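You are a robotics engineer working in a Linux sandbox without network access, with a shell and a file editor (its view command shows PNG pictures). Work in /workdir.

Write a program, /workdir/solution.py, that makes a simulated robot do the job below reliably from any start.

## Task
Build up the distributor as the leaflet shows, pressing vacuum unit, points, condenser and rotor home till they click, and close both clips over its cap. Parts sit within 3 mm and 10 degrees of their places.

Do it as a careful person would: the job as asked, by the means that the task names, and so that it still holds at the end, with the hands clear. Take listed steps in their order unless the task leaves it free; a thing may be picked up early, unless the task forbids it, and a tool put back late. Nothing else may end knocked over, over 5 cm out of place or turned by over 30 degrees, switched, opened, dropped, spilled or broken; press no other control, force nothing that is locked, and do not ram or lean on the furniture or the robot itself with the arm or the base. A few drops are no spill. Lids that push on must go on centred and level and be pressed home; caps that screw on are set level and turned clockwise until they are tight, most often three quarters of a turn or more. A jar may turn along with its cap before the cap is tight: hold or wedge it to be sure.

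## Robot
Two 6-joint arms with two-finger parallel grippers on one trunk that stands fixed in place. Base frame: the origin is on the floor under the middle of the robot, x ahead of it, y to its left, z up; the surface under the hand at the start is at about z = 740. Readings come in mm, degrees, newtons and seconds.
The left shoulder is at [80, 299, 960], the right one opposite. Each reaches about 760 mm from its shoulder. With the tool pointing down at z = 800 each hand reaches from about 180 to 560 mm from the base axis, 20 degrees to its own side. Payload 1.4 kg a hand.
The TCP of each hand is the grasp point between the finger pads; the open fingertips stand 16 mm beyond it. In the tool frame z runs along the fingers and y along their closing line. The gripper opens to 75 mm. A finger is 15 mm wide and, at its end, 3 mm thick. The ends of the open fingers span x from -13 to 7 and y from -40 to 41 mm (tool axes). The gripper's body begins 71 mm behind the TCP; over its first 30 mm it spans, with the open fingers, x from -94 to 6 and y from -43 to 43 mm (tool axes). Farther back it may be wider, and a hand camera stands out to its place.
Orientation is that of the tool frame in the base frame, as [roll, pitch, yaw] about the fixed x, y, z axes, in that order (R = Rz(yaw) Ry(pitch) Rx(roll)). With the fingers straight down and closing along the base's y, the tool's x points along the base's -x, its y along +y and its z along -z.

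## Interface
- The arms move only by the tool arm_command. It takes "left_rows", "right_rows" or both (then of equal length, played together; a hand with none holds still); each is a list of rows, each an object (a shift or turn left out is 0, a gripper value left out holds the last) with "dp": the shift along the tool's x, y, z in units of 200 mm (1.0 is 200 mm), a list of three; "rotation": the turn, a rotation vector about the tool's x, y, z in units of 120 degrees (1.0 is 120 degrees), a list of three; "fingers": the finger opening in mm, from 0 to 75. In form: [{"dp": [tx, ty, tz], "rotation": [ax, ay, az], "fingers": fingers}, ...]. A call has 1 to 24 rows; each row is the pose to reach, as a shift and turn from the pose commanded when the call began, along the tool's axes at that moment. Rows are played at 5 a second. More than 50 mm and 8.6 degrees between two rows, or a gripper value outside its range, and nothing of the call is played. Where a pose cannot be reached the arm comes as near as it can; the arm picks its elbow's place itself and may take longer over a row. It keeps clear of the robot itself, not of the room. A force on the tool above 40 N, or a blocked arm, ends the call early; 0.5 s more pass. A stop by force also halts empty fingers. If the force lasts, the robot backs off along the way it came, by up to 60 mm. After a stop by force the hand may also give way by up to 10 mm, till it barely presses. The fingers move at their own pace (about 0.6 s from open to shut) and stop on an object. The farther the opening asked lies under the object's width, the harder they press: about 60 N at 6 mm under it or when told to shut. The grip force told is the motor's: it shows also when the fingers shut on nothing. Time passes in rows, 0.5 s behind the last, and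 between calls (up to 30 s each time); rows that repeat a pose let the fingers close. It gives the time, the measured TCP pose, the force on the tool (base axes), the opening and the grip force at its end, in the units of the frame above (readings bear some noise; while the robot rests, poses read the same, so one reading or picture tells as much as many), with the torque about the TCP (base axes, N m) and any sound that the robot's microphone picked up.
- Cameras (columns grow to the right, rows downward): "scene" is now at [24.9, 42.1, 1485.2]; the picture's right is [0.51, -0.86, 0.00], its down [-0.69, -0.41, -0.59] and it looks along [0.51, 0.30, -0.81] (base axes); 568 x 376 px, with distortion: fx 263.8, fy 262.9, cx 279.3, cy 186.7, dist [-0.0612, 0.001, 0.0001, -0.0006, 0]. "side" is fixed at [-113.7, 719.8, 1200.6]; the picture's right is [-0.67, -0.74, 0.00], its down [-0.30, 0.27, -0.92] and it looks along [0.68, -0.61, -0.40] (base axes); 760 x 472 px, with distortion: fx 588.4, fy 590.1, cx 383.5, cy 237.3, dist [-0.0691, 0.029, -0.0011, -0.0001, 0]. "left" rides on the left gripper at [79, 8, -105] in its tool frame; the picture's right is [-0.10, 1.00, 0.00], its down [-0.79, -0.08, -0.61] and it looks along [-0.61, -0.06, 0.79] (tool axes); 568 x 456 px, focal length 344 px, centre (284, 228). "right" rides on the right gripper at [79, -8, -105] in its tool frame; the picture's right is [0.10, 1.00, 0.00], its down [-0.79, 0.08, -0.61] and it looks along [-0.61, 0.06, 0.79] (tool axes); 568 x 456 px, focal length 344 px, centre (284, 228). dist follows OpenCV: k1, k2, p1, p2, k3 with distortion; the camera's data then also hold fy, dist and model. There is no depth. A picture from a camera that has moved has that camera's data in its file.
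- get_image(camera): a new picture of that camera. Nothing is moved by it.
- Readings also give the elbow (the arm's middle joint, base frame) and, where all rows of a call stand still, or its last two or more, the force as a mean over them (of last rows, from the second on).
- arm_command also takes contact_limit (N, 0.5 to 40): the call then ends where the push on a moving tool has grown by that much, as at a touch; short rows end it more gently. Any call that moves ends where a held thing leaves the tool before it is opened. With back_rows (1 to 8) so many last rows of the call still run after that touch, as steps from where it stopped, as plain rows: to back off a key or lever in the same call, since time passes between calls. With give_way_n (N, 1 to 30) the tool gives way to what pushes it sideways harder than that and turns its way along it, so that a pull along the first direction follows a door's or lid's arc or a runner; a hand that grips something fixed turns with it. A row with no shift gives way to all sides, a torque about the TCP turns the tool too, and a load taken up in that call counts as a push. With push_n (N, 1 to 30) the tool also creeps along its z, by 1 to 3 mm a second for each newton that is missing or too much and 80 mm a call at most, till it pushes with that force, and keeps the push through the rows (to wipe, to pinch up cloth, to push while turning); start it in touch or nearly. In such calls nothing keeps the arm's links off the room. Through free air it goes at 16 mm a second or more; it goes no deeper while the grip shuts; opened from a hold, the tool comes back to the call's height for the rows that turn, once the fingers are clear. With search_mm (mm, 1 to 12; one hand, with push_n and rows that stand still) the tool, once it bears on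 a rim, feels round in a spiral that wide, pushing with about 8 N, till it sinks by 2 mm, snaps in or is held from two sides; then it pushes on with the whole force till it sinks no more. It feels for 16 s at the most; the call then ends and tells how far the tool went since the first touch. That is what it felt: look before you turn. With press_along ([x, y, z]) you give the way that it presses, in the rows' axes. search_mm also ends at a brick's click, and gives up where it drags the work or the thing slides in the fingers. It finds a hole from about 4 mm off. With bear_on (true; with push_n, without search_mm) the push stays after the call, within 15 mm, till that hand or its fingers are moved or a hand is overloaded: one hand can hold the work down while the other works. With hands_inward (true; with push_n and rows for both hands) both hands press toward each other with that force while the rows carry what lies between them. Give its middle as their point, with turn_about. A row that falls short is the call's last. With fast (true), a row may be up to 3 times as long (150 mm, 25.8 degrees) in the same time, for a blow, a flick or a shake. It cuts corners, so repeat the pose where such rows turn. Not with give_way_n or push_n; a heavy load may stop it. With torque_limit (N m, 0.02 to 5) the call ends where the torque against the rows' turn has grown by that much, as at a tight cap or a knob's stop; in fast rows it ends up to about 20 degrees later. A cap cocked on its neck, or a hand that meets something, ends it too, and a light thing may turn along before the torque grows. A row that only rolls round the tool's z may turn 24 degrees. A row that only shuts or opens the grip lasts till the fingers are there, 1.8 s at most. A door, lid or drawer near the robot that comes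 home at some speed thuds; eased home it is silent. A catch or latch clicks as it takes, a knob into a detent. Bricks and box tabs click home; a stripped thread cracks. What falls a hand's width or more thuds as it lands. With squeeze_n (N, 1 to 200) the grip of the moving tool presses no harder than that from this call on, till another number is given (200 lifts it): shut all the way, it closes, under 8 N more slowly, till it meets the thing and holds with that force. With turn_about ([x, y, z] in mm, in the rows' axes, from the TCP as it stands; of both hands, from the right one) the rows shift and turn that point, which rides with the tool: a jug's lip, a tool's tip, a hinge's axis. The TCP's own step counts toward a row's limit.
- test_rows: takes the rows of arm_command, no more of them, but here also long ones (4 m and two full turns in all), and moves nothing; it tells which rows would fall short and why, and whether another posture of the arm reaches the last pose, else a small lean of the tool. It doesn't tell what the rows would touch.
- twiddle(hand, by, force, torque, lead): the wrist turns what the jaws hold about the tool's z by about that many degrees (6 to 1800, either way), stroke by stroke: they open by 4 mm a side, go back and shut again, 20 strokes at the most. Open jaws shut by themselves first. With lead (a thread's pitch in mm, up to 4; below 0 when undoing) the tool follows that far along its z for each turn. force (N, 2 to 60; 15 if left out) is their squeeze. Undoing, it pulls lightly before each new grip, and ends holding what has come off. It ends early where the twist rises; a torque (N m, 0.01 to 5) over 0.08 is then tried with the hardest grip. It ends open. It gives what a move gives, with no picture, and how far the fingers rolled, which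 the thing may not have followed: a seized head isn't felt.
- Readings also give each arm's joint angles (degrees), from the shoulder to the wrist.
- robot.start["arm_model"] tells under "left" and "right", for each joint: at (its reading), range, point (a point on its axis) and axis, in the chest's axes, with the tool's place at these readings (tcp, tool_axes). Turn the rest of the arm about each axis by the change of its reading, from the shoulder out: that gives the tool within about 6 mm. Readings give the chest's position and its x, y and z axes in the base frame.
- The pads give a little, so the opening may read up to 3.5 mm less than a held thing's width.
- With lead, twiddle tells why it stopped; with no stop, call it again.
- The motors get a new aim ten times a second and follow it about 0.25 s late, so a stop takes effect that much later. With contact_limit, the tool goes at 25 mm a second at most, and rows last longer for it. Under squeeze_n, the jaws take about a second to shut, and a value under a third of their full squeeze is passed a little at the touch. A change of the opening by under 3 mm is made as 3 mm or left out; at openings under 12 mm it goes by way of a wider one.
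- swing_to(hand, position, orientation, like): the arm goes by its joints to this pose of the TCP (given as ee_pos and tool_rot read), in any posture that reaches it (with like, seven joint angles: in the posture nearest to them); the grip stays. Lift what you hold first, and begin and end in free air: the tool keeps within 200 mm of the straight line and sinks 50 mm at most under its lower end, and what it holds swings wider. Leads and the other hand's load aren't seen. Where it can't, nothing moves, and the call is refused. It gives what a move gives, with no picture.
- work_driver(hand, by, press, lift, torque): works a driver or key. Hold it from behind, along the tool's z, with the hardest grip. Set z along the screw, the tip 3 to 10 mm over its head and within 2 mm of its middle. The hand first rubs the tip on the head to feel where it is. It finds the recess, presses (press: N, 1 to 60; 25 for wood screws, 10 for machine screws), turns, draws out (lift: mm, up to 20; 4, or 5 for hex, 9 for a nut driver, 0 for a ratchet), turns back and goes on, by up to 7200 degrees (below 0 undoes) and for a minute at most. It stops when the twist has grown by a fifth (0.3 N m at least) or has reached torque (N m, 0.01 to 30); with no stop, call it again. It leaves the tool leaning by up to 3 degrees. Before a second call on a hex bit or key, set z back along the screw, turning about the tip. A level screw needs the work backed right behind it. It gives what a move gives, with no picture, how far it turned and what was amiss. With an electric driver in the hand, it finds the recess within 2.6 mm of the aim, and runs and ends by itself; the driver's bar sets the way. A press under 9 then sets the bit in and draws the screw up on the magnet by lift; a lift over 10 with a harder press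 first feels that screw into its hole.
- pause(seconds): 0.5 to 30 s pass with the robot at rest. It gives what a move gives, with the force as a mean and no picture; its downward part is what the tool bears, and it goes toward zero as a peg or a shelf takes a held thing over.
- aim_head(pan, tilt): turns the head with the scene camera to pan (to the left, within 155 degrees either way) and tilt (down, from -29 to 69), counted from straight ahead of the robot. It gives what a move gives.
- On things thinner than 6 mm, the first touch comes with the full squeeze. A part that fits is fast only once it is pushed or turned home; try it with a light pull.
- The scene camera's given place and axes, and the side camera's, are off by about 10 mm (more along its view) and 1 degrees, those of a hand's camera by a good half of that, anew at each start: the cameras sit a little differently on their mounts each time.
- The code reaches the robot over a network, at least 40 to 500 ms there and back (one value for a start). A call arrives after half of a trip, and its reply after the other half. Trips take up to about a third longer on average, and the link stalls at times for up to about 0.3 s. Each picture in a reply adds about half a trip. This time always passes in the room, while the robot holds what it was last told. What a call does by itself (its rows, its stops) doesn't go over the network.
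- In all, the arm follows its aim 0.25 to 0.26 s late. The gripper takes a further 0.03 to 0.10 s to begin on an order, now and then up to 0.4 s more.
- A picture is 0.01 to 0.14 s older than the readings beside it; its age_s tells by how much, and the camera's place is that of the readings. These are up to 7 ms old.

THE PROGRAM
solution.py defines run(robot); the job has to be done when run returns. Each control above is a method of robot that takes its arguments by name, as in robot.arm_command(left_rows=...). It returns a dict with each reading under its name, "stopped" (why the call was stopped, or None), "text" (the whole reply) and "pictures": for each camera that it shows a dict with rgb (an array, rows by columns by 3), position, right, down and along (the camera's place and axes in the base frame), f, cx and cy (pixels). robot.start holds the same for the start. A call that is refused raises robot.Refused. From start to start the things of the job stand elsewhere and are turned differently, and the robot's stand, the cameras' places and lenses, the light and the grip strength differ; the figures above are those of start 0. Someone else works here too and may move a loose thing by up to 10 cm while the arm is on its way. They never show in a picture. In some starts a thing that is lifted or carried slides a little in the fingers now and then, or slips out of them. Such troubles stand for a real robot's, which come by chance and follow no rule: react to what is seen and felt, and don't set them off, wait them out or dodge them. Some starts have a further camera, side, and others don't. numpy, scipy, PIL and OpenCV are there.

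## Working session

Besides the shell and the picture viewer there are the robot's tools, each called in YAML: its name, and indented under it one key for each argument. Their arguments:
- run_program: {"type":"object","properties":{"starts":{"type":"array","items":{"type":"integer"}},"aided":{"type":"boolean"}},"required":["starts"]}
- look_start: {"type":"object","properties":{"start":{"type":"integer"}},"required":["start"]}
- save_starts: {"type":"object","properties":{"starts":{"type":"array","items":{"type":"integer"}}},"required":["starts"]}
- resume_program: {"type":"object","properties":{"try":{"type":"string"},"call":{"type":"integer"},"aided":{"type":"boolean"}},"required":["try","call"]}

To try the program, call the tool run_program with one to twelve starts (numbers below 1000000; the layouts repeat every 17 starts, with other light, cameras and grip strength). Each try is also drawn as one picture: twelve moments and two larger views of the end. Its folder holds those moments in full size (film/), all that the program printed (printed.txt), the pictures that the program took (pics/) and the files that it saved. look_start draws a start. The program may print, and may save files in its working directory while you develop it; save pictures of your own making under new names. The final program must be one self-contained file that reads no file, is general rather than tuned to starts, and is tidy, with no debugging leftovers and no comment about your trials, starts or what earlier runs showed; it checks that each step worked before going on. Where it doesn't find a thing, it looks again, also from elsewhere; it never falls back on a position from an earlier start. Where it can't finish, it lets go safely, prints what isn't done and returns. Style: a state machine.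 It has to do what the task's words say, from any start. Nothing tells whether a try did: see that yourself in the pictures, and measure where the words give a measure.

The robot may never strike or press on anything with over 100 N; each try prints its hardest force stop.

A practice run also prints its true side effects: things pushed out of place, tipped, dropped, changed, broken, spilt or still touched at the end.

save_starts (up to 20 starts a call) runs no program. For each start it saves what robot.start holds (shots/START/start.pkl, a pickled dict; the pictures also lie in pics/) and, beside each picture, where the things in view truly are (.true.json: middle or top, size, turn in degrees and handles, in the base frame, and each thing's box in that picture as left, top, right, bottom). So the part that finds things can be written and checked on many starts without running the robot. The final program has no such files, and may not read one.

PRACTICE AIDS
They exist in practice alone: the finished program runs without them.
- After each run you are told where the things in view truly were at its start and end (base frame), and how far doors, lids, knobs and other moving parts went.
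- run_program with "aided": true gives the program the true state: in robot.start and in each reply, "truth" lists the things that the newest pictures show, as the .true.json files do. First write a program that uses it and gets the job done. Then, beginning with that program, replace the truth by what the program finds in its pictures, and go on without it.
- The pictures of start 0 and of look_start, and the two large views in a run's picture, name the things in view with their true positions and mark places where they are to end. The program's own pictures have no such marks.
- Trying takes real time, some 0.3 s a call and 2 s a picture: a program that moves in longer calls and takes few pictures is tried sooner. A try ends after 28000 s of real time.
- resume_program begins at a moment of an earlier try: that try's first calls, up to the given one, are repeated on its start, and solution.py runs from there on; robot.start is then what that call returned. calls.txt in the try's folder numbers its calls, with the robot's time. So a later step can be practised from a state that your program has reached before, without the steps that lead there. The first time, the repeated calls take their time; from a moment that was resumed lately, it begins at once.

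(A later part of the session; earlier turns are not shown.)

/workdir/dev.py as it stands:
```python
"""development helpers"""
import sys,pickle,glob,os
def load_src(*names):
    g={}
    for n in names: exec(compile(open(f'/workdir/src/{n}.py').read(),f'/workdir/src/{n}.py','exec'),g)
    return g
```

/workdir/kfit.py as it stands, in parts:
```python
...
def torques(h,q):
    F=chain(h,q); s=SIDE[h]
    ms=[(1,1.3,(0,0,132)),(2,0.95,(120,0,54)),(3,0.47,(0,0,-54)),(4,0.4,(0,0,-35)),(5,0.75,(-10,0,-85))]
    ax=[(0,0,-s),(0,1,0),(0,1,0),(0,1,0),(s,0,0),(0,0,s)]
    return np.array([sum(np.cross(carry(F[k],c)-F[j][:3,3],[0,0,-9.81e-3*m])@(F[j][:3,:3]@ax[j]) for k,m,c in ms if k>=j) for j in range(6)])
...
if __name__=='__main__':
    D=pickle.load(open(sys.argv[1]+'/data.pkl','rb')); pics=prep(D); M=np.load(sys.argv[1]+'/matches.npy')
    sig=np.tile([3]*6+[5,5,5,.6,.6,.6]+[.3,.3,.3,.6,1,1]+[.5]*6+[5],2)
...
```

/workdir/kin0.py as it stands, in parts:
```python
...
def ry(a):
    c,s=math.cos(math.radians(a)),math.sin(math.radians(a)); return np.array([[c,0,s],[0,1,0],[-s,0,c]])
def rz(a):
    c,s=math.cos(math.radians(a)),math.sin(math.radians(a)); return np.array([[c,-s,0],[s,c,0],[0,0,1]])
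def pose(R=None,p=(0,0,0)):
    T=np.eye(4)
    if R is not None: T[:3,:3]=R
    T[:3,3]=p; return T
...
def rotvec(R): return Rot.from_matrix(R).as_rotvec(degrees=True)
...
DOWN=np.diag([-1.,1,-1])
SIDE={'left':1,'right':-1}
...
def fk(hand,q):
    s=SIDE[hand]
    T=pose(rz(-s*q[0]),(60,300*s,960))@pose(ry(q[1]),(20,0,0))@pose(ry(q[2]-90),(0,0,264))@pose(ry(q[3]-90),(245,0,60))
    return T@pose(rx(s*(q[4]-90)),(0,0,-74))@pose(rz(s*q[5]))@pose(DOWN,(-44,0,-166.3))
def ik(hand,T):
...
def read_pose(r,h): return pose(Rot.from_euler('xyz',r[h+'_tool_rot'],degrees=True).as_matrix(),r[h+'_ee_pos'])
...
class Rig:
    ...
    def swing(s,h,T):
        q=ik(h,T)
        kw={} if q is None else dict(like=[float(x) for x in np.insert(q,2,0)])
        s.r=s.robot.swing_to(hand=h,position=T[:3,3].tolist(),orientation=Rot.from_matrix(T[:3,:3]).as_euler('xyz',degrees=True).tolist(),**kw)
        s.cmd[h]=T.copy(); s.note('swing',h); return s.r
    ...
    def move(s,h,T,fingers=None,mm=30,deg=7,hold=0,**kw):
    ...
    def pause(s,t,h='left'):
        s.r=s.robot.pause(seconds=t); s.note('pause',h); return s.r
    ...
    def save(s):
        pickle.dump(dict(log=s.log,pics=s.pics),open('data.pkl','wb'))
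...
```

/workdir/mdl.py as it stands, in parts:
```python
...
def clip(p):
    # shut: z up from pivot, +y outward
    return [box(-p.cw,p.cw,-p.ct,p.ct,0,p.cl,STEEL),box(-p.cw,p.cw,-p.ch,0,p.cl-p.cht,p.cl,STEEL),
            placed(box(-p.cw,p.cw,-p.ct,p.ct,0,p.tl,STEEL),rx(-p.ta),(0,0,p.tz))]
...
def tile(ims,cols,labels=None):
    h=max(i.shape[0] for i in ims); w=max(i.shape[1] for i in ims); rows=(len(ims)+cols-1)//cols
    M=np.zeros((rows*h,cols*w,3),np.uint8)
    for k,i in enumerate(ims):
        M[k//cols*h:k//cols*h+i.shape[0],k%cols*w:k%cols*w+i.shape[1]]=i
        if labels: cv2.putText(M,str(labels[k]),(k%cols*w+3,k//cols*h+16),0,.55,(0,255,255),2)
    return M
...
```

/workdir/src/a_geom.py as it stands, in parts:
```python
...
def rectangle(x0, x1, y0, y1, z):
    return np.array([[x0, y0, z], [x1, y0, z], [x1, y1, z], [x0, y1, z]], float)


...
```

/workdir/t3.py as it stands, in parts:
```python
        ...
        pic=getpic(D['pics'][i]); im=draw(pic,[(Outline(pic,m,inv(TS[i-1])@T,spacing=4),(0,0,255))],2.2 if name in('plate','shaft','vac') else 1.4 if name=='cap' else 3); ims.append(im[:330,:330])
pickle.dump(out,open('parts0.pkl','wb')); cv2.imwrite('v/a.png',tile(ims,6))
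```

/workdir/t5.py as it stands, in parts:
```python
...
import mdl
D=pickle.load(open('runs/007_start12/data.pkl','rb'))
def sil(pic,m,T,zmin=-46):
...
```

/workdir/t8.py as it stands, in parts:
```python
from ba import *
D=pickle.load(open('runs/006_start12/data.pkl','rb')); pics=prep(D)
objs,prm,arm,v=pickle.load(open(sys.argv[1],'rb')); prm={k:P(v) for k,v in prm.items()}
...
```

View /workdir/v/b.png

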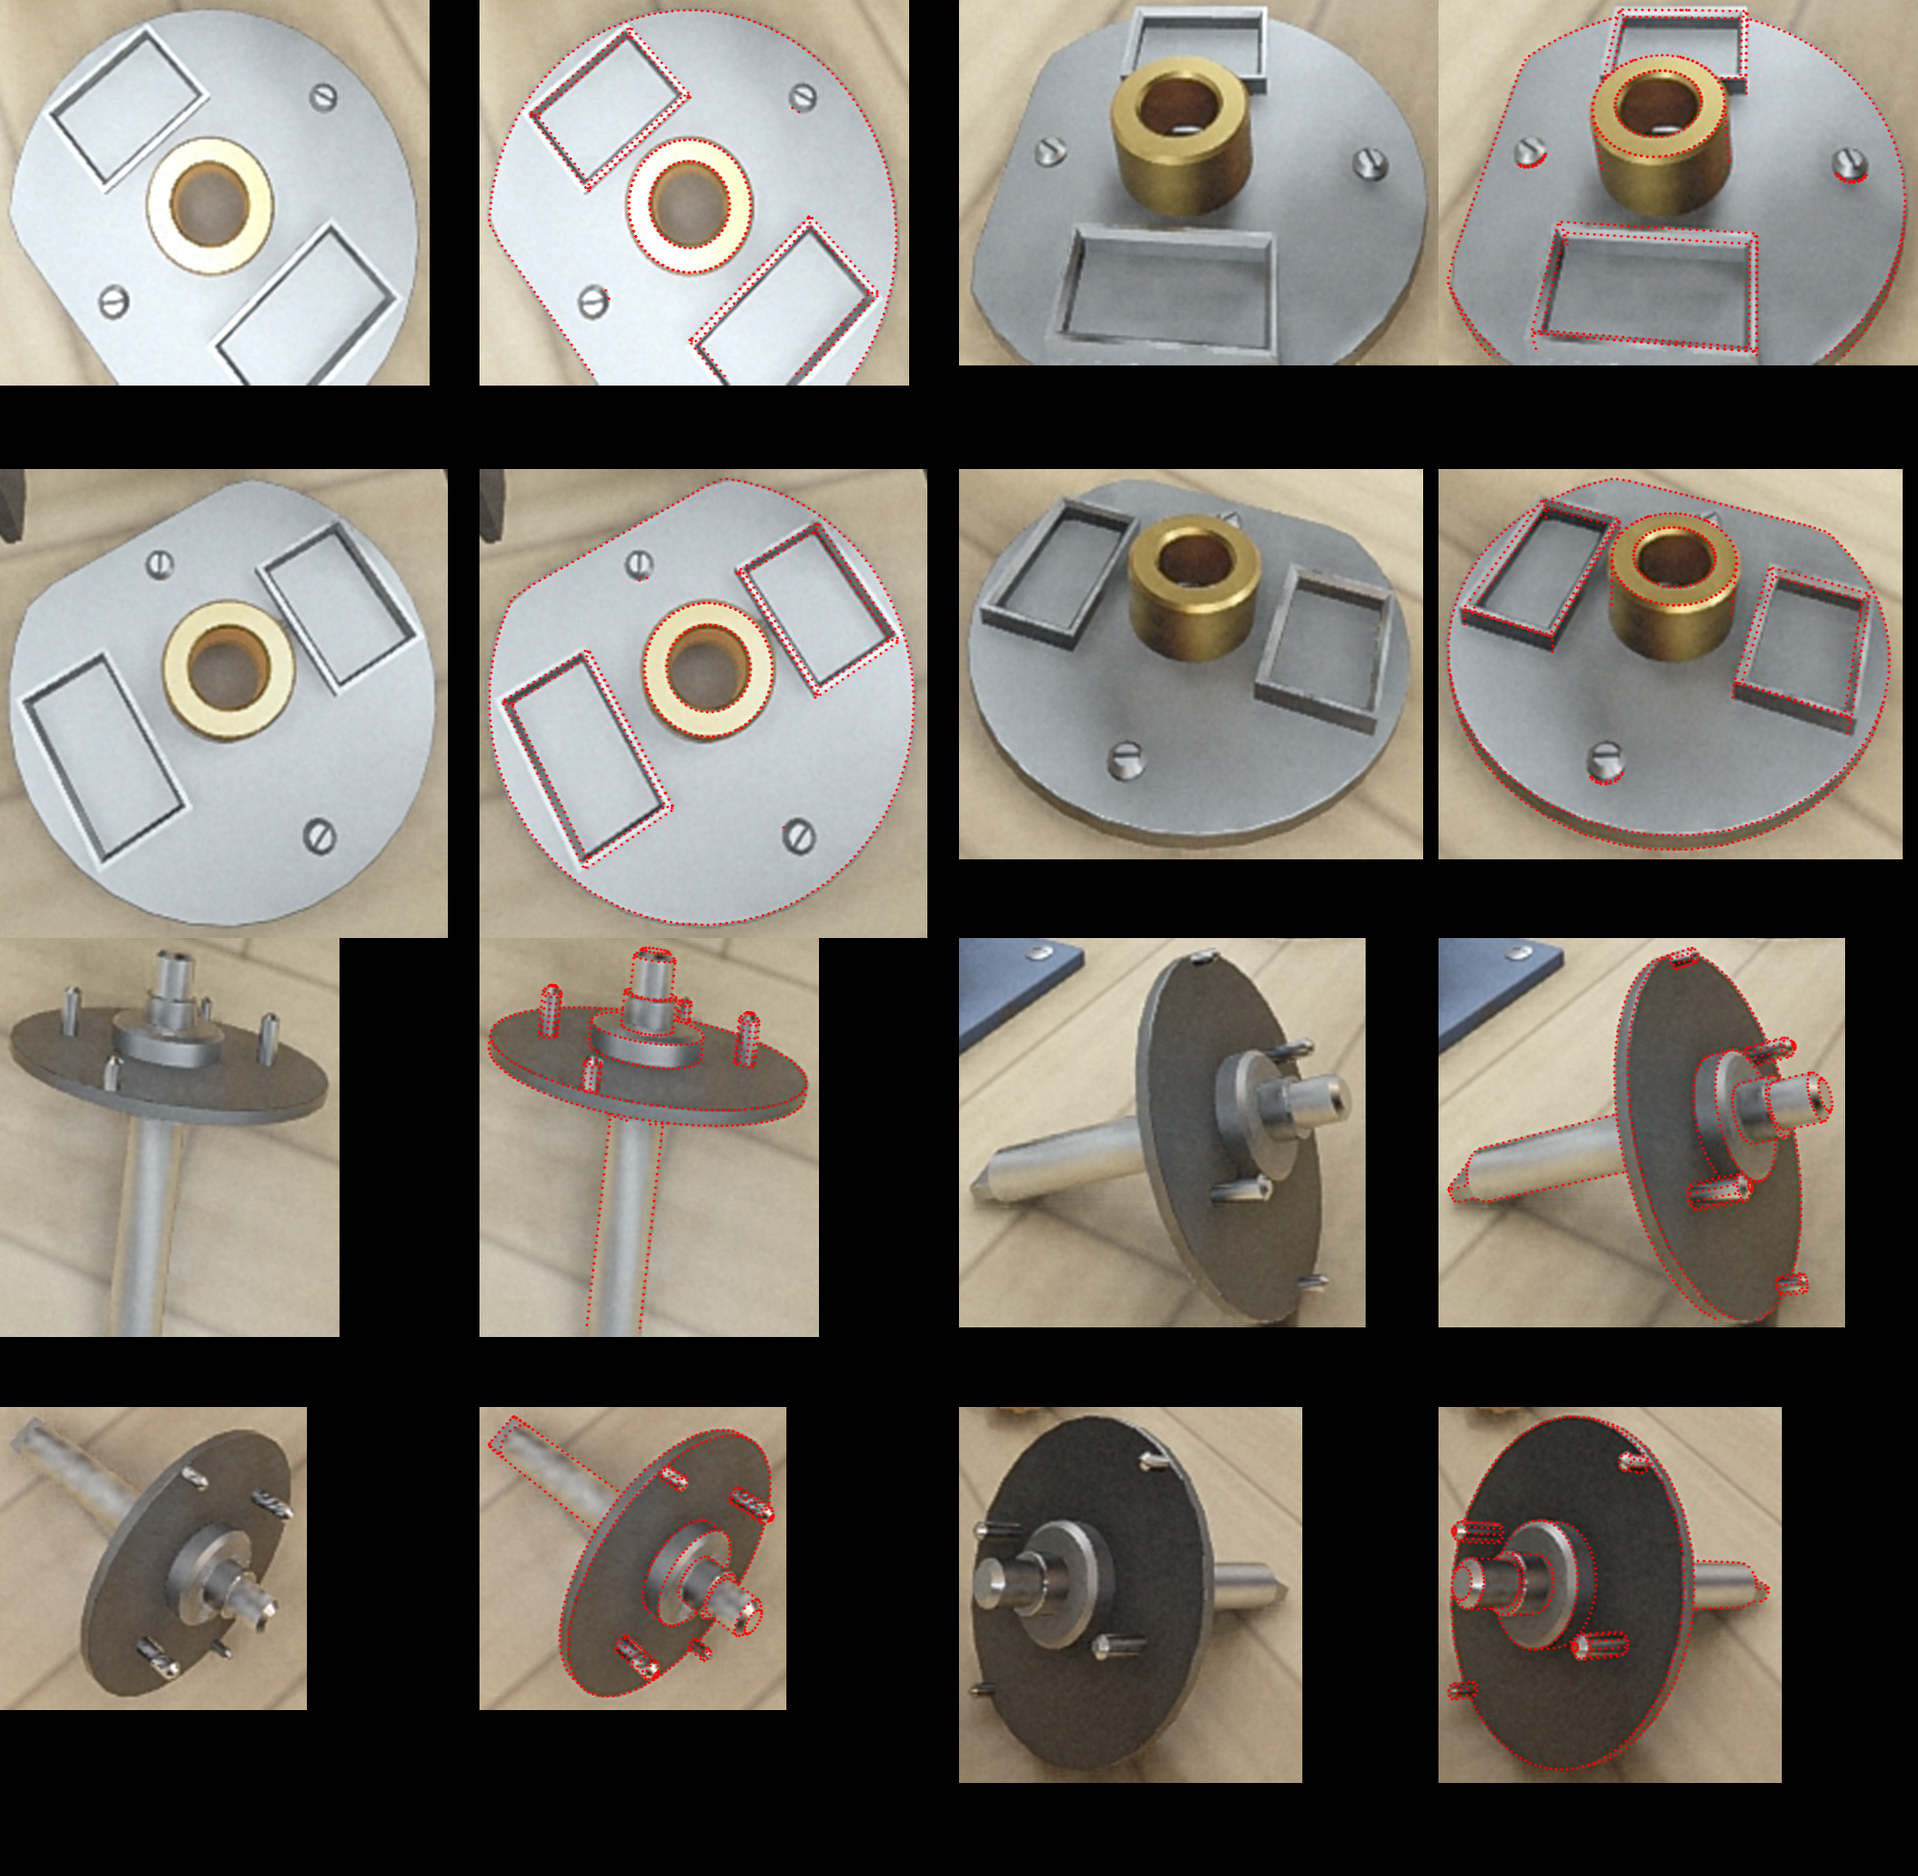

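View /workdir/v/a.png

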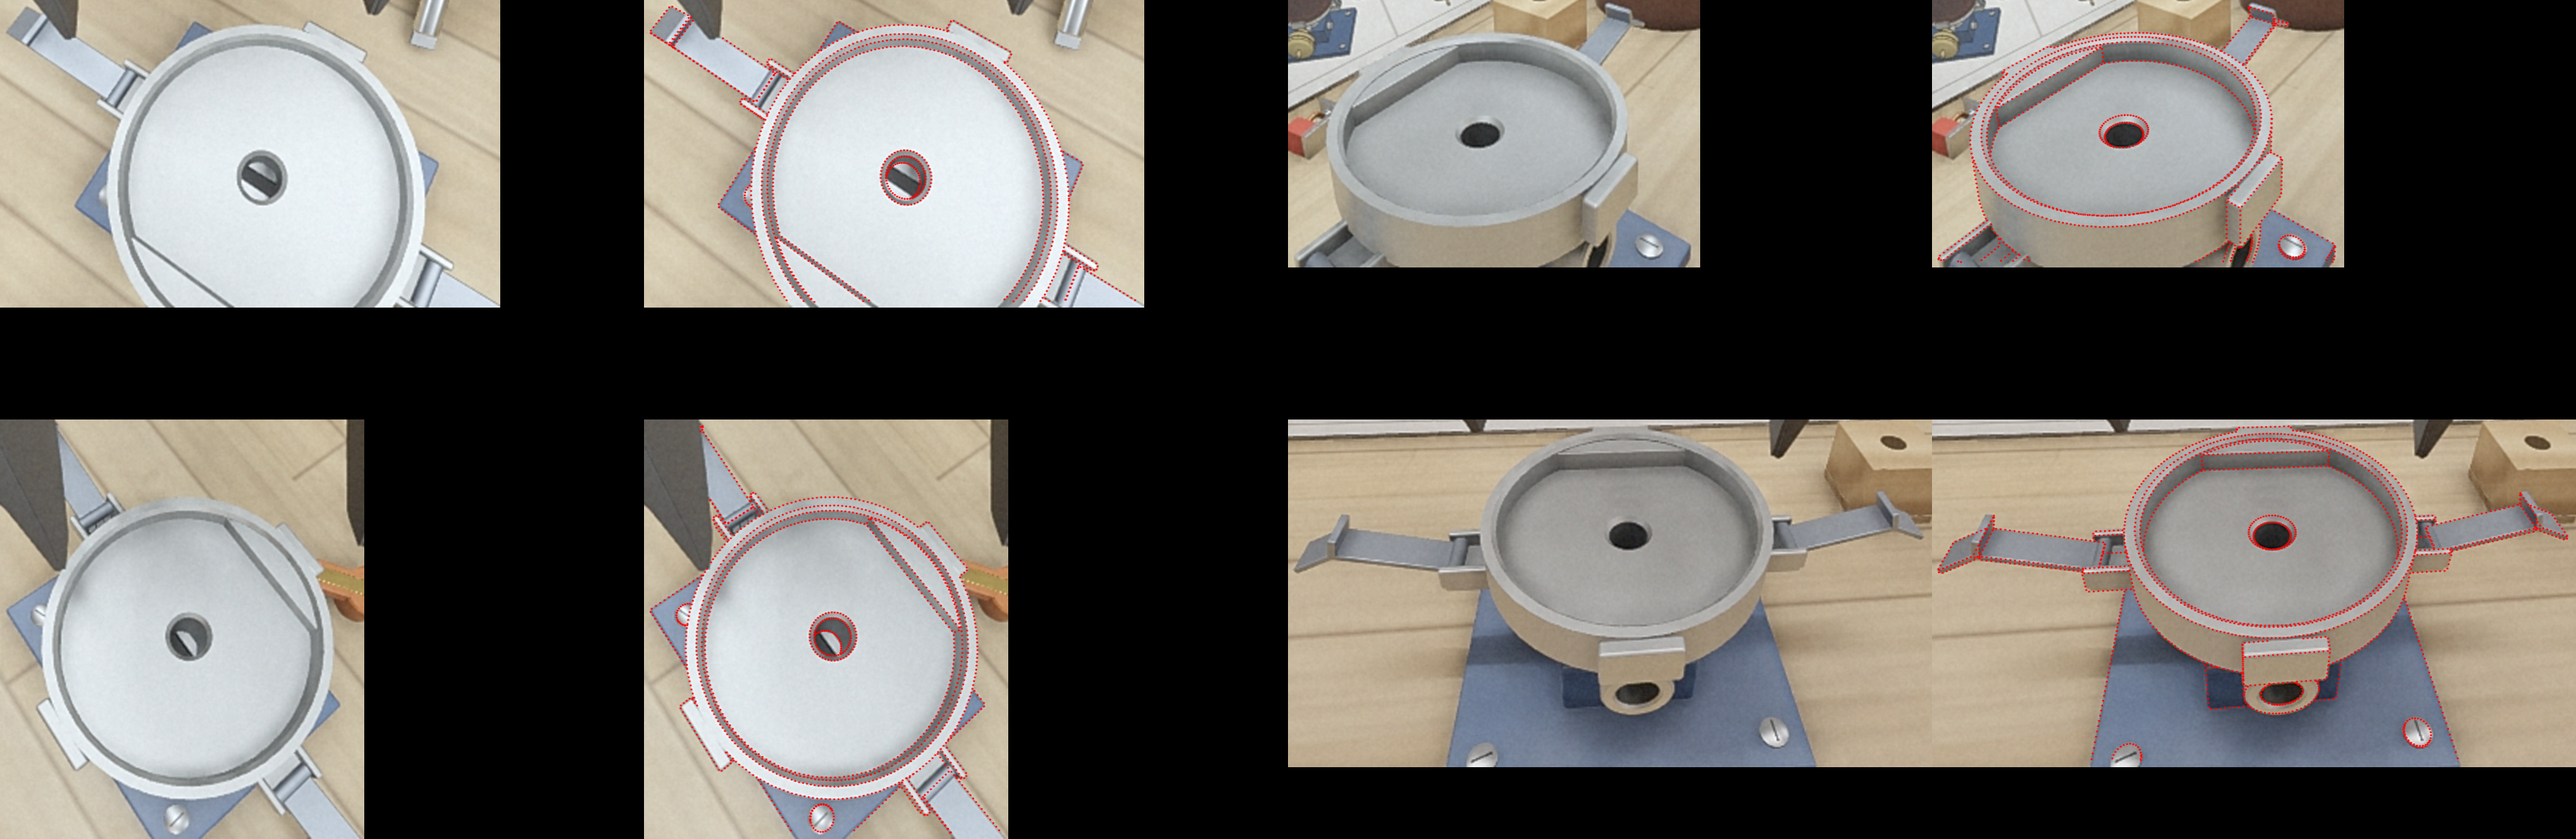

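```bash
cd /workdir && cat > t9.py <<'EOF'
from mdl import *
from kin0 import *
from kfit import torques
def jac(h,q):
    T=fk(h,q); J=[]
    for d in np.eye(6):
        U=fk(h,q+d*1e-3); J.append(np.r_[(U[:3,3]-T[:3,3])/1000,rotvec(U[:3,:3]@T[:3,:3].T)*DEG]/(1e-3*DEG))
    return np.array(J).T
import matplotlib; matplotlib.use('Agg'); import matplotlib.pyplot as plt
fig,ax=plt.subplots(4,6,figsize=(18,10))
for a,h in enumerate(SIDE):
    E=[];TA=[];G=[];DQ=[]
    for f in('runs/006_start12','runs/007_start12'):
        log=pickle.load(open(f+'/data.pkl','rb'))['log']; qp=None
        for what,hh,cmd,r in log:
            if hh!=h: continue
            q=ik(h,read_pose(r,h)); qc=ik(h,cmd)
            if qp is not None and what=='move':
                E.append(qc-q); TA.append(jac(h,q).T@np.r_[r[h+'_wrist_force'],r[h+'_wrist_torque']]); G.append(torques(h,q)); DQ.append(q-qp)
            qp=q
    E,TA,G,DQ=map(np.array,(E,TA,G,DQ))
    for j in range(6):
        ax[2*a,j].scatter(E[:,j],TA[:,j],c=G[:,j],s=8); k=np.abs(E[:,j])<2; print(h,j,np.polyfit(E[k,j],TA[k,j],1))
        ax[2*a+1,j].scatter(G[:,j],E[:,j],c=np.clip(DQ[:,j],-1,1),s=8,cmap='coolwarm')
plt.tight_layout(); plt.savefig('v/a.png',dpi=80)
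EOF
python3 t9.py
```

```text
Traceback (most recent call last):
  File "/workdir/t9.py", line 9, in <module>
    import matplotlib; matplotlib.use('Agg'); import matplotlib.pyplot as plt
    ^^^^^^^^^^^^^^^^^
ModuleNotFoundError: No module named 'matplotlib'
```

```bash
cd /workdir && cat > plot.py <<'EOF'
import numpy as np,cv2
def plot(series,w=300,h=220,title='',line=False):
    """series: list of (x,y[,c]); c in -1..1 colours blue..red"""
    im=np.full((h,w,3),255,np.uint8); X=np.concatenate([np.asarray(s[0],float) for s in series]); Y=np.concatenate([np.asarray(s[1],float) for s in series])
    x0,x1,y0,y1=X.min(),X.max()+1e-9,Y.min(),Y.max()+1e-9
    f=lambda x,y:(int(8+(x-x0)/(x1-x0)*(w-16)),int(h-16-(y-y0)/(y1-y0)*(h-34)))
    if y0<0<y1: cv2.line(im,f(x0,0),f(x1,0),(200,200,200))
    if x0<0<x1: cv2.line(im,f(0,y0),f(0,y1),(200,200,200))
    pal=[(0,0,220),(0,150,0),(220,0,0),(0,150,200),(180,0,180),(150,150,0),(0,0,0)]
    for n,s in enumerate(series):
        for k,(x,y) in enumerate(zip(s[0],s[1])):
            c=pal[n%7] if len(s)<3 else (int(127-127*np.clip(s[2][k],-1,1)),60,int(127+127*np.clip(s[2][k],-1,1)))
            cv2.circle(im,f(x,y),2 if not line else 1,c,-1)
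            if line and k: cv2.line(im,f(s[0][k-1],s[1][k-1]),f(x,y),c)
    cv2.putText(im,f'{title} y {y0:.2f}..{y1:.2f}',(2,11),0,.4,(0,0,0)); cv2.putText(im,f'x {x0:.2f}..{x1:.2f}',(2,h-3),0,.4,(0,0,0)); cv2.rectangle(im,(0,0),(w-1,h-1),(150,150,150))
    return im
EOF
python3 - <<'EOF'
s=open('/workdir/t9.py').read()
s=s.replace("import matplotlib; matplotlib.use('Agg'); import matplotlib.pyplot as plt\nfig,ax=plt.subplots(4,6,figsize=(18,10))","from plot import plot\nims=[None]*24")
s=s.replace("ax[2*a,j].scatter(E[:,j],TA[:,j],c=G[:,j],s=8);","ims[12*a+j]=plot([(E[:,j],TA[:,j],G[:,j]/(np.abs(G[:,j]).max()+1e-9))],title=f'tau/err {j}');")
s=s.replace("ax[2*a+1,j].scatter(G[:,j],E[:,j],c=np.clip(DQ[:,j],-1,1),s=8,cmap='coolwarm')","ims[12*a+6+j]=plot([(G[:,j],E[:,j],DQ[:,j]*3)],title='err/grav')")
s=s.replace("plt.tight_layout(); plt.savefig('v/a.png',dpi=80)","cv2.imwrite('v/a.png',tile(ims,6))")
open('/workdir/t9.py','w').write(s)
EOF
python3 t9.py
```

```text
left 0 [-0.19  0.  ]
left 1 [-0.22  0.01]
left 2 [-0.3  -0.05]
left 3 [-0.03 -0.04]
left 4 [0.02 0.  ]
left 5 [-0.07 -0.  ]
right 0 [-0.19  0.02]
right 1 [-0.26  0.07]
right 2 [-0.42  0.06]
right 3 [0.18 0.05]
right 4 [-0.01 -0.01]
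right 5 [-0.03  0.01]
```

View /workdir/v/a.png

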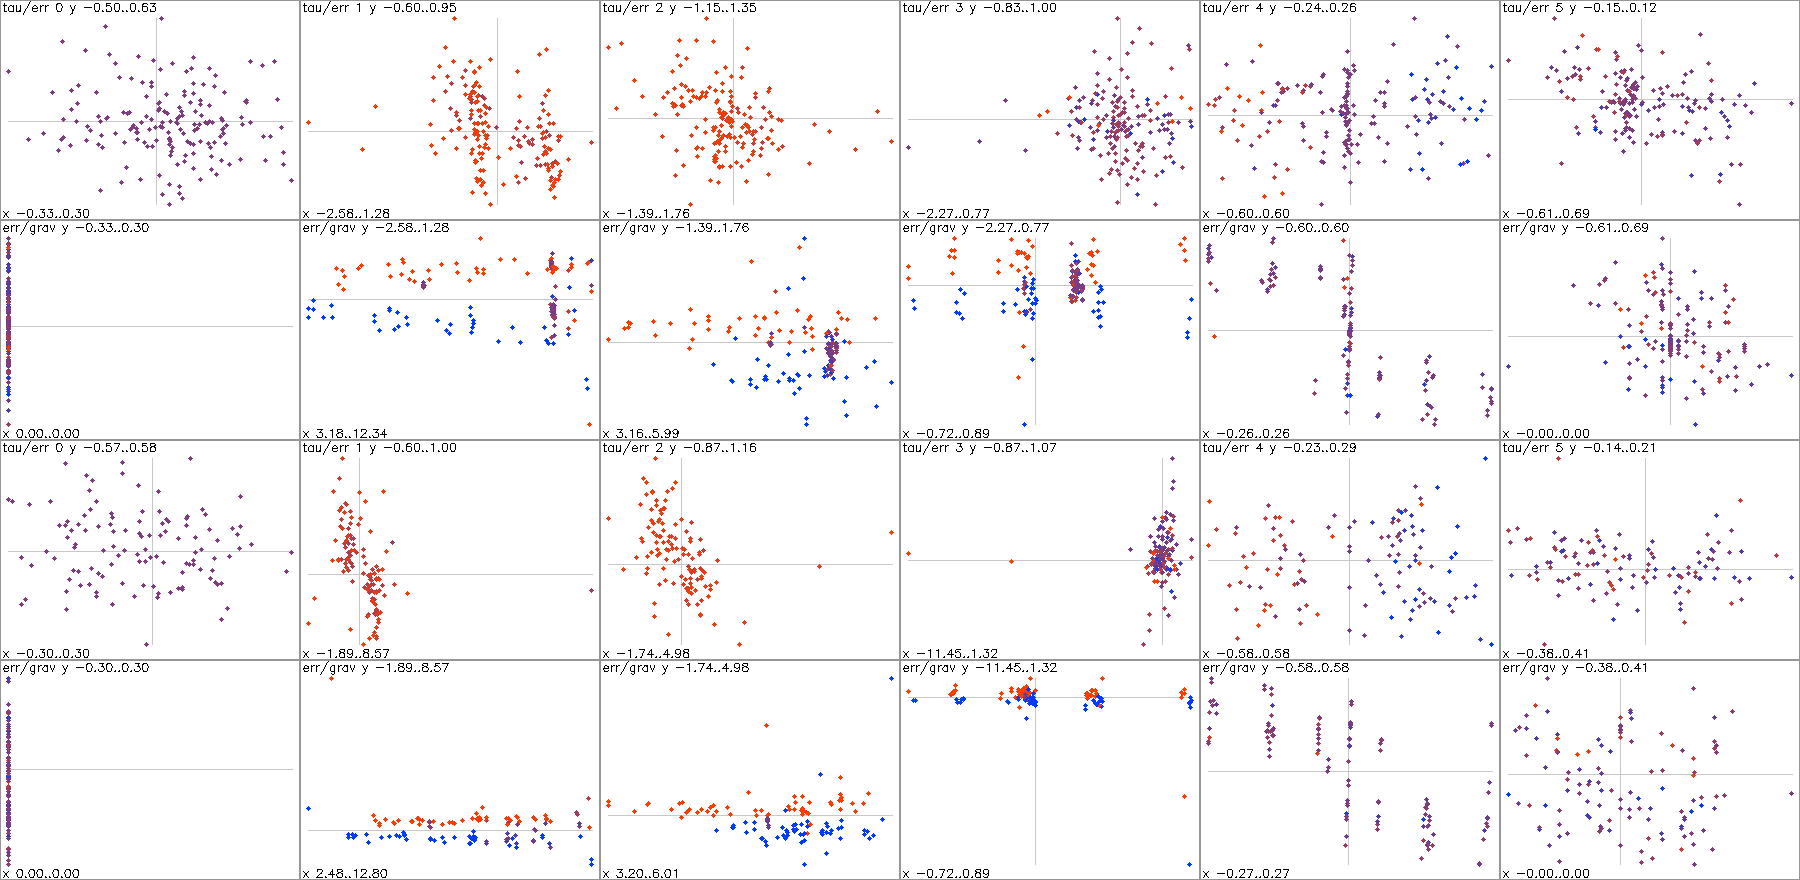

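```bash
cd /workdir && cat > exp/e4.py <<'EOF'
def run(robot):
    g=Rig(robot); h='left'; np.set_printoptions(precision=2,suppress=True,linewidth=170)
    g.swing('right',pose(DOWN,(200,-420,980)))
    Q=lambda:ik(h,read_pose(g.r,h))
    for xy in((480,230),(330,420)):
        T=pose(DOWN,(*xy,800)); g.swing(h,T); g.move(h,T,fingers=0,hold=3)
        z=775; print('press',xy)
        while z>715:
            g.move(h,pose(DOWN,(*xy,z)),hold=2); F=np.array(g.r['left_mean force']); print(z,np.array(g.r['left_ee_pos']),F,ik(h,g.cmd[h])-Q())
            if F[2]>28: break
            z-=2.5
        while z<775:
            z+=4; g.move(h,pose(DOWN,(*xy,z)),hold=2); F=np.array(g.r['left_mean force']); print(z,np.array(g.r['left_ee_pos']),F,ik(h,g.cmd[h])-Q())
    g.swing(h,T); g.move(h,pose(DOWN,(*xy,745)),mm=5,contact_limit=5); print(g.r['text'])
    g.r=robot.arm_command(left_rows=[{'dp':[0,0,-.1]}]*3); print('up20',g.r['left_ee_pos'])
    g.swing(h,T); g.move(h,pose(DOWN,(*xy,770))); 
    g.r=robot.arm_command(left_rows=[{}]*12,push_n=15); print(g.r['text'])
    g.r=robot.pause(seconds=1); print(g.r['text'])
    g.r=robot.arm_command(left_rows=[{'dp':[0,0,-.1]}]*3); print('up20',g.r['left_ee_pos'])
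    # free air: slow ramps in joint space, read at each step
    T=pose(rz(-20)@ry(-10)@DOWN,(480,150,860)); g.swing(h,T); q0=ik(h,T); rng=np.random.default_rng(0); q=q0.copy(); g.log.append(('mark',))
    for k in range(120):
        q=q0+np.clip(q-q0+rng.normal(0,1,6)*rng.choice([.15,.4,1.]),-3,3); g.move(h,fk(h,q),hold=int(k>=60)*2)
        if k%10==9: g.pause(1); g.pause(3)
    g.save()
EOF
cat src/kin0.py exp/e4.py > solution.py
```

```text
(no output)
```

run_program:
  starts: [12]

```text
start 12: the program ran to its end; ended at 302 s after 234 calls; force stops 0; side effects: none; picture: runs/008_start12/film.png
truly, at the start (base frame, mm): breaker plate middle [269.0, 271.0, 749.0], turned -72.0 degrees; distributor shaft middle [279.0, 2.0, 762.0], turned 102.0 degrees; advance weight middle [287.0, -241.0, 744.0], turned 92.0 degrees; advance weight middle [305.0, -155.0, 744.0], turned 91.0 degrees; distributor cap middle [474.0, -292.0, 790.0], turned 168.0 degrees; vacuum unit middle [304.0, 149.0, 763.0], turned -118.0 degrees; breaker points middle [545.0, -34.0, 747.0], turned -167.0 degrees; condenser middle [554.0, 244.0, 748.0], turned 167.0 degrees; rotor middle [499.0, -50.0, 749.0], turned 125.0 degrees; right spring clip middle [413.0, -106.0, 812.0], turned to 75.0 degrees (shut 0.0, open 75.0); left spring clip middle [413.0, 56.0, 812.0], turned to 75.0 degrees (shut 0.0, open 75.0); distributor leaflet middle [672.0, -15.0, 873.0], turned -90.0 degrees
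truly, at the end (base frame, mm): breaker plate middle [269.0, 271.0, 749.0], turned -72.0 degrees; distributor shaft middle [279.0, 2.0, 762.0], turned 102.0 degrees; advance weight middle [287.0, -241.0, 744.0], turned 92.0 degrees; advance weight middle [305.0, -155.0, 744.0], turned 91.0 degrees; distributor cap middle [474.0, -292.0, 790.0], turned 168.0 degrees; vacuum unit middle [304.0, 149.0, 763.0], turned -118.0 degrees; breaker points middle [545.0, -34.0, 747.0], turned -167.0 degrees; condenser middle [554.0, 244.0, 748.0], turned 167.0 degrees; rotor middle [499.0, -50.0, 749.0], turned 125.0 degrees; left spring clip middle [413.0, 56.0, 812.0], turned to 75.0 degrees (shut 0.0, open 75.0); distributor leaflet middle [672.0, -15.0, 873.0], turned -90.0 degrees; right spring clip middle [413.0, -106.0, 812.0], turned to 75.0 degrees (shut 0.0, open 75.0); brass thrust washer middle [298.0, -635.0, 744.0], turned -90.0 degrees; zinc anode middle [298.0, -710.0, 747.0], turned -90.0 degrees; smoked cheese middle [463.0, 530.0, 751.0], turned 0.0 degrees; new propeller middle [423.0, -700.0, 757.0], turned -90.0 degrees
truly, parts that move: right spring clip turns from 0 (shut) to 75 (open) degrees: 75 at the start, 75 to 75 on the way, 75 at the end; left spring clip turns from 0 (shut) to 75 (open) degrees: 75 at the start, 75 to 75 on the way, 75 at the end; green gift box inner wall turns from 90 (shut) to 0 (open) degrees: -0 at the start, -0 to -0 on the way, -0 at the end; green gift box wall top turns from 90 (shut) to 0 (open) degrees: -0 at the start, -0 to -0 on the way, -0 at the end; green gift box front wall turns from 90 (shut) to 0 (open) degrees: -0 at the start, -0 to -0 on the way, -0 at the end; green gift box left front ear turns from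 90 (shut) to 0 (open) degrees: -0 at the start, -0 to -0 on the way, -0 at the end; green gift box right front ear turns from 90 (shut) to 0 (open) degrees: -0 at the start, -0 to -0 on the way, -0 at the end
35.9
left_joint angles: [-20.8, 33.1, 0.0, 117.6, 28.9, 90.6, -20.6]
left_elbow: [214.1, 358.0, 1181.0]
right_ee_pos: [200.2, -420.6, 979.6]
right_tool_rot: [-179.9, -0.1, 180.0]
right_wrist_force: [-0.2, -0.1, -0.1]
right_wrist_torque: [0.01, 0.01, -0.01]
right_opening: 75.0
right_finger_force: 0.0
right_joint angles: [-33.1, -11.4, 0.0, 114.9, 76.5, 90.1, -33.1]
right_elbow: [33.0, -281.9, 1219.0]
left joints allow a turn about the tool's z of: [100.0, -140.0]
chest position: [0.0, -0.2, 960.0]
chest axes: [[1.0, 0.0, 0.0], [0.0, 1.0, 0.0], [0.0, 0.0, 1.0]]
head pan, tilt: [-0.1, 64.0]
stopped in row 11 (left hand): the force on the tool changed by as much as was asked; the commanded pose now lies on the row's line, as far along as the tool got
up20 [325.8, 418.8, 771.6]
t: 110.5
left_ee_pos: [331.9, 422.0, 756.2]
left_tool_rot: [179.3, 0.1, -179.8]
left_wrist_force: [-2.7, -2.3, 14.9]
left_mean force: [-1.44, -0.88, 10.64]
left_wrist_torque: [-0.02, -0.04, 0.0]
left_opening: 0.0
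left_finger_force: 35.8
left_joint angles: [-20.8, 33.3, 0.0, 117.3, 29.1, 90.6, -20.6]
left_elbow: [214.1, 358.9, 1181.0]
right_ee_pos: [200.2, -420.6, 979.6]
right_tool_rot: [-179.9, -0.1, 180.0]
right_wrist_force: [0.6, -0.9, -0.1]
right_mean force: [0.39, -0.23, 0.04]
right_wrist_torque: [0.01, -0.01, 0.0]
right_opening: 75.0
right_finger_force: 0.0
right_joint angles: [-33.1, -11.4, 0.0, 114.9, 76.5, 90.1, -33.1]
right_elbow: [33.0, -281.9, 1219.0]
left joints allow a turn about the tool's z of: [100.0, -140.0]
chest position: [-0.2, -0.4, 960.0]
chest axes: [[1.0, 0.0, 0.0002], [0.0, 1.0, 0.0003], [-0.0002, -0.0003, 1.0]]
head pan, tilt: [-0.1, 64.0]
t: 112.2
left_ee_pos: [331.9, 422.0, 756.2]
left_tool_rot: [179.3, 0.1, -179.8]
left_wrist_force: [-2.4, -2.1, 16.0]
left_mean force: [-2.6, -1.45, 15.64]
left_wrist_torque: [0.02, 0.02, 0.01]
left_opening: 0.0
left_finger_force: 35.2
left_joint angles: [-20.8, 33.3, 0.0, 117.3, 29.1, 90.6, -20.6]
left_elbow: [214.1, 358.9, 1181.0]
right_ee_pos: [200.2, -420.5, 979.6]
right_tool_rot: [-179.9, -0.1, 180.0]
right_wrist_force: [0.0, -1.0, 0.0]
right_mean force: [0.3, -0.06, 0.03]
right_wrist_torque: [-0.02, 0.02, 0.02]
right_opening: 75.0
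right_finger_force: 0.1
right_joint angles: [-33.1, -11.4, 0.0, 114.9, 76.5, 90.1, -33.1]
right_elbow: [33.0, -281.9, 1219.0]
chest position: [-0.2, -0.4, 960.0]
chest axes: [[1.0, 0.0, 0.0002], [0.0, 1.0, 0.0002], [-0.0002, -0.0002, 1.0]]
head pan, tilt: [-0.1, 64.0]
up20 [331.9, 421.7, 756.4]
```

```bash
cd /workdir && grep -n -E '^(press|[0-9.]+ \[|STOP|left_ee|up20|left_wrist_force)' runs/008_start12/printed.txt | cut -d: -f2- | head -110
```

```text
press (480, 230)
775 [483.  231.8 781.3] [0.4  0.25 0.48] [ 0.26  0.71  0.31 -0.34 -0.21 -0.44]
772.5 [483.6 231.7 780. ] [-0.3  -0.06  0.62] [ 0.25  0.79  0.46 -0.48 -0.22 -0.44]
770.0 [484.  231.5 776.8] [0.44 0.11 0.67] [ 0.24  0.53  0.78 -0.63 -0.21 -0.46]
767.5 [483.4 231.7 774.7] [-0.21 -0.25  0.77] [ 0.24  0.83  0.31 -0.37 -0.22 -0.36]
765.0 [482.4 231.8 770.7] [-1.08  0.09  0.92] [ 0.25  0.61  0.31 -0.45 -0.18 -0.35]
762.5 [483.4 231.5 768.4] [0.47 0.19 0.55] [ 0.23  0.5   0.59 -0.52 -0.19 -0.37]
760.0 [483.7 231.5 766.8] [0.09 0.21 1.28] [ 0.23  0.64  0.57 -0.53 -0.21 -0.37]
757.5 [483.4 231.3 764.1] [0.03 0.06 1.05] [ 0.2   0.69  0.42 -0.44 -0.21 -0.4 ]
755.0 [483.3 230.9 761.3] [0.19 0.31 0.46] [ 0.14  0.68  0.37 -0.38 -0.21 -0.36]
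752.5 [482.6 231.2 759.1] [-0.74  0.19  0.85] [ 0.13  0.77  0.25 -0.46 -0.29 -0.36]
750.0 [483.  231.1 756.7] [-0.45  0.35  1.11] [ 0.15  0.92  0.02 -0.17 -0.22 -0.35]
747.5 [483.2 231.  755.6] [-0.9   1.01  3.68] [ 0.12  0.92  0.36 -0.62 -0.31 -0.38]
745.0 [483.2 231.  755.5] [-1.39  0.81  3.68] [ 0.12  1.19  0.43 -0.96 -0.31 -0.38]
742.5 [483.2 231.  755.5] [-0.94  0.62  4.95] [ 0.12  1.48  0.49 -1.31 -0.31 -0.38]
740.0 [483.  231.  755.5] [0.36 0.48 5.72] [ 0.11  1.82  0.45 -1.61 -0.31 -0.39]
737.5 [483.1 231.  755.4] [-2.75  0.65  6.68] [ 0.11  2.08  0.54 -1.96 -0.31 -0.39]
735.0 [483.1 231.  755.4] [-2.32  1.07  7.66] [ 0.11  2.38  0.58 -2.3  -0.31 -0.39]
732.5 [483.1 231.  755.3] [-2.59  0.95  8.59] [ 0.11  2.67  0.61 -2.62 -0.31 -0.39]
730.0 [483.1 231.  755.3] [-2.85  0.96  9.3 ] [ 0.11  2.97  0.64 -2.95 -0.31 -0.39]
727.5 [483.1 231.1 755.3] [-3.36  0.79 10.56] [ 0.13  3.28  0.66 -3.28 -0.31 -0.37]
725.0 [483.1 231.1 755.2] [-3.95  0.95 11.18] [ 0.13  3.58  0.67 -3.59 -0.31 -0.37]
722.5 [483.1 231.1 755.2] [-4.16  0.92 12.84] [ 0.13  3.9   0.68 -3.92 -0.31 -0.37]
720.0 [483.1 231.1 755.2] [-4.7   1.5  13.46] [ 0.13  4.11  0.87 -4.42 -0.29 -0.37]
717.5 [483.1 231.1 755.1] [-4.77  1.05 15.  ] [ 0.13  4.42  0.87 -4.72 -0.29 -0.37]
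719.0 [483.1 231.1 755.2] [-4.04  1.33 13.44] [ 0.13  4.24  0.87 -4.55 -0.29 -0.37]
723.0 [483.1 231.1 755.2] [-3.41  0.87 11.71] [ 0.13  3.73  0.87 -4.03 -0.29 -0.37]
727.0 [483.1 231.1 755.3] [-2.79  0.82 10.89] [ 0.13  3.24  0.85 -3.53 -0.29 -0.37]
731.0 [483.  231.  755.4] [-0.5   0.64  9.81] [ 0.12  2.78  0.78 -2.99 -0.29 -0.38]
735.0 [483.1 231.1 755.4] [-1.52  0.39  8.04] [ 0.13  2.28  0.76 -2.48 -0.29 -0.37]
739.0 [483.1 231.  755.5] [-1.1   0.69  6.3 ] [ 0.12  1.81  0.7  -1.95 -0.29 -0.38]
743.0 [483.2 231.  755.5] [-0.39  0.54  4.87] [ 0.12  1.32  0.66 -1.42 -0.29 -0.38]
747.0 [483.2 231.  755.6] [-0.08  0.21  3.13] [ 0.12  0.87  0.56 -0.87 -0.29 -0.38]
751.0 [483.1 231.  755.7] [1.24 0.27 1.65] [ 0.12  0.45  0.4  -0.29 -0.29 -0.38]
755.0 [483.1 230.9 755.7] [0.68 0.58 0.34] [ 0.11  0.01  0.28  0.28 -0.29 -0.39]
759.0 [480.4 231.3 756.3] [ 0.78 -0.36 -0.61] [ 0.11 -0.47  0.24  0.09 -0.28 -0.39]
763.0 [478.7 231.5 756.8] [ 1.27  0.03 -1.01] [ 0.13 -0.87  0.05  0.27 -0.22 -0.37]
767.0 [476.2 231.8 758.5] [ 0.83  0.07 -1.16] [ 0.11 -1.05 -0.26  0.26 -0.24 -0.39]
771.0 [476.1 232.  762.6] [ 0.58  0.06 -1.17] [ 0.13 -0.89 -0.54  0.47 -0.26 -0.37]
775.0 [475.5 231.9 766.4] [ 0.29  0.01 -1.24] [ 0.11 -0.86 -0.66  0.47 -0.24 -0.39]
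press (330, 420)
775 [332.  421.7 779.1] [-0.21 -0.37  0.99] [-0.18  0.64  0.23 -0.28 -0.74 -0.48]
772.5 [332.2 421.7 777. ] [-0.39  0.02  0.68] [-0.19  0.68  0.3  -0.38 -0.74 -0.49]
770.0 [332.3 421.7 774.1] [-0.25 -0.09  0.78] [-0.15  0.59  0.33 -0.36 -0.64 -0.45]
767.5 [332.2 422.  770.9] [ 0.37 -0.23  0.68] [-0.11  0.41  0.4  -0.35 -0.68 -0.41]
765.0 [332.5 422.  768.6] [-0.07 -0.07  0.56] [-0.16  0.5   0.33 -0.24 -0.74 -0.46]
762.5 [332.8 422.1 766.5] [0.05 0.02 0.77] [-0.12  0.5   0.47 -0.41 -0.64 -0.42]
760.0 [331.7 421.8 764.1] [ 0.05 -0.05  1.03] [-0.1   0.7   0.15 -0.29 -0.64 -0.4 ]
757.5 [332.1 421.7 761.1] [-0.23  0.11  0.95] [-0.14  0.57  0.22 -0.23 -0.64 -0.44]
755.0 [331.9 421.9 758.9] [ 0.26 -0.07  0.84] [-0.11  0.57  0.29 -0.4  -0.68 -0.41]
752.5 [332.7 422.4 756.6] [0.05 0.16 0.56] [-0.11  0.56  0.4  -0.37 -0.74 -0.41]
750.0 [332.8 422.3 756.2] [-0.05  0.31  4.68] [-0.11  0.98  0.37 -0.65 -0.7  -0.41]
747.5 [332.8 422.3 756.2] [-0.61 -0.51  5.99] [-0.11  1.39  0.43 -1.14 -0.7  -0.41]
745.0 [332.8 422.3 756.2] [-0.64 -0.22  7.62] [-0.11  1.82  0.49 -1.62 -0.7  -0.41]
742.5 [332.7 422.5 756.2] [-0.81 -0.79  9.64] [-0.08  2.25  0.54 -2.09 -0.7  -0.38]
740.0 [332.8 422.3 756.2] [-1.82 -0.32 11.81] [-0.11  2.67  0.59 -2.57 -0.7  -0.41]
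737.5 [332.8 422.4 756.1] [-2.41 -0.96 14.35] [-0.12  3.01  0.75 -3.16 -0.74 -0.41]
735.0 [332.9 422.4 756.2] [-2.27 -1.58 16.14] [-0.09  3.35  0.96 -3.85 -0.68 -0.39]
732.5 [332.9 422.4 756.1] [-2.67 -1.55 18.76] [-0.11  3.7   1.1  -4.43 -0.71 -0.41]
730.0 [332.8 422.7 756.1] [-2.44 -2.1  19.63] [-0.06  4.14  1.13 -4.89 -0.71 -0.35]
727.5 [332.9 422.6 756.1] [-2.85 -1.96 22.77] [-0.1   4.5   1.27 -5.49 -0.75 -0.39]
725.0 [332.9 422.7 756.2] [-2.6  -2.42 23.78] [-0.05  4.86  1.45 -6.16 -0.69 -0.35]
722.5 [332.9 422.7 756.1] [-2.83 -2.25 26.67] [-0.07  5.22  1.57 -6.73 -0.73 -0.37]
720.0 [332.9 422.8 756.2] [-2.99 -2.59 28.06] [-0.07  5.61  1.69 -7.34 -0.76 -0.37]
724.0 [332.9 422.8 756.2] [-2.02 -2.08 25.39] [-0.07  4.89  1.68 -6.61 -0.76 -0.37]
728.0 [332.8 422.9 756.2] [-1.14 -1.77 23.13] [-0.05  4.19  1.64 -5.87 -0.76 -0.35]
732.0 [332.9 422.8 756.3] [-0.48 -1.5  19.24] [-0.07  3.49  1.63 -5.15 -0.76 -0.37]
736.0 [332.8 422.9 756.3] [ 0.4  -1.4  15.99] [-0.05  2.8   1.56 -4.39 -0.76 -0.35]
740.0 [332.9 422.8 756.3] [ 1.01 -0.55 13.1 ] [-0.07  2.1   1.51 -3.64 -0.76 -0.37]
744.0 [332.9 422.6 756.3] [ 0.69 -0.07  9.89] [-0.07  1.57  1.19 -2.61 -0.69 -0.37]
748.0 [332.8 422.7 756.3] [1.51 0.03 7.76] [-0.04  0.9   1.09 -1.83 -0.69 -0.34]
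752.0 [332.8 422.6 756.4] [1.73 0.09 4.58] [-0.06  0.25  0.97 -1.07 -0.69 -0.36]
756.0 [332.8 422.6 756.4] [2.38 0.39 1.91] [-0.06 -0.41  0.85 -0.29 -0.69 -0.36]
760.0 [330.9 421.4 757.5] [ 1.94  0.6  -0.96] [-0.15 -0.61  0.24  0.43 -0.73 -0.45]
764.0 [330.3 421.2 760.9] [ 1.43  0.58 -1.22] [-0.13 -0.7   0.17  0.46 -0.67 -0.33]
768.0 [328.7 420.8 764.6] [ 1.32  0.21 -1.15] [-0.08 -0.66 -0.05  0.42 -0.64 -0.37]
772.0 [328.1 420.5 768.4] [ 0.34  0.21 -0.94] [-0.1  -0.65 -0.15  0.42 -0.68 -0.4 ]
776.0 [326.7 419.9 772. ] [ 0.66  0.06 -1.02] [-0.1  -0.63 -0.36  0.38 -0.65 -0.4 ]
STOP stopped in row 11 (left hand): the force on the tool changed by as much as was asked; the commanded pose now lies on the row's line, as far along as the tool got
left_ee_pos: [331.3, 421.6, 756.5]
left_wrist_force: [0.0, 0.3, 0.7]
up20 [325.8, 418.8, 771.6]
left_ee_pos: [331.9, 422.0, 756.2]
left_wrist_force: [-2.7, -2.3, 14.9]
left_ee_pos: [331.9, 422.0, 756.2]
left_wrist_force: [-2.4, -2.1, 16.0]
up20 [331.9, 421.7, 756.4]
```

```bash
cd /workdir && cat > t10.py <<'EOF'
from mdl import *
from kin0 import *
from plot import plot
log=pickle.load(open('runs/008_start12/data.pkl','rb'))['log']; log=log[[i for i,l in enumerate(log) if l[0]=='mark'][0]+1:]; h='left'
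Q=np.array([ik(h,read_pose(l[3],h)) for l in log]); C=np.array([ik(h,l[2]) for l in log]); pa=np.array([l[0]=='pause' for l in log])[1:]; late=np.arange(len(pa))>=71
drive=C[1:]-Q[:-1]; dq=Q[1:]-Q[:-1]; err=C[1:]-Q[1:]
ims=[plot([(drive[k,j].clip(-1.6,1.6),dq[k,j].clip(-1.1,1.1)) for k in(~pa&~late,~pa&late,pa)],400,330,f'dq/drive {j}') for j in range(6)]
ims+=[plot([(drive[k,j],err[k,j]) for k in(~pa&~late,~pa&late,pa)],400,330,f'err/drive {j}') for j in range(6)]
cv2.imwrite('v/a.png',tile(ims,3))
EOF
python3 t10.py
```

```text
(no output)
```

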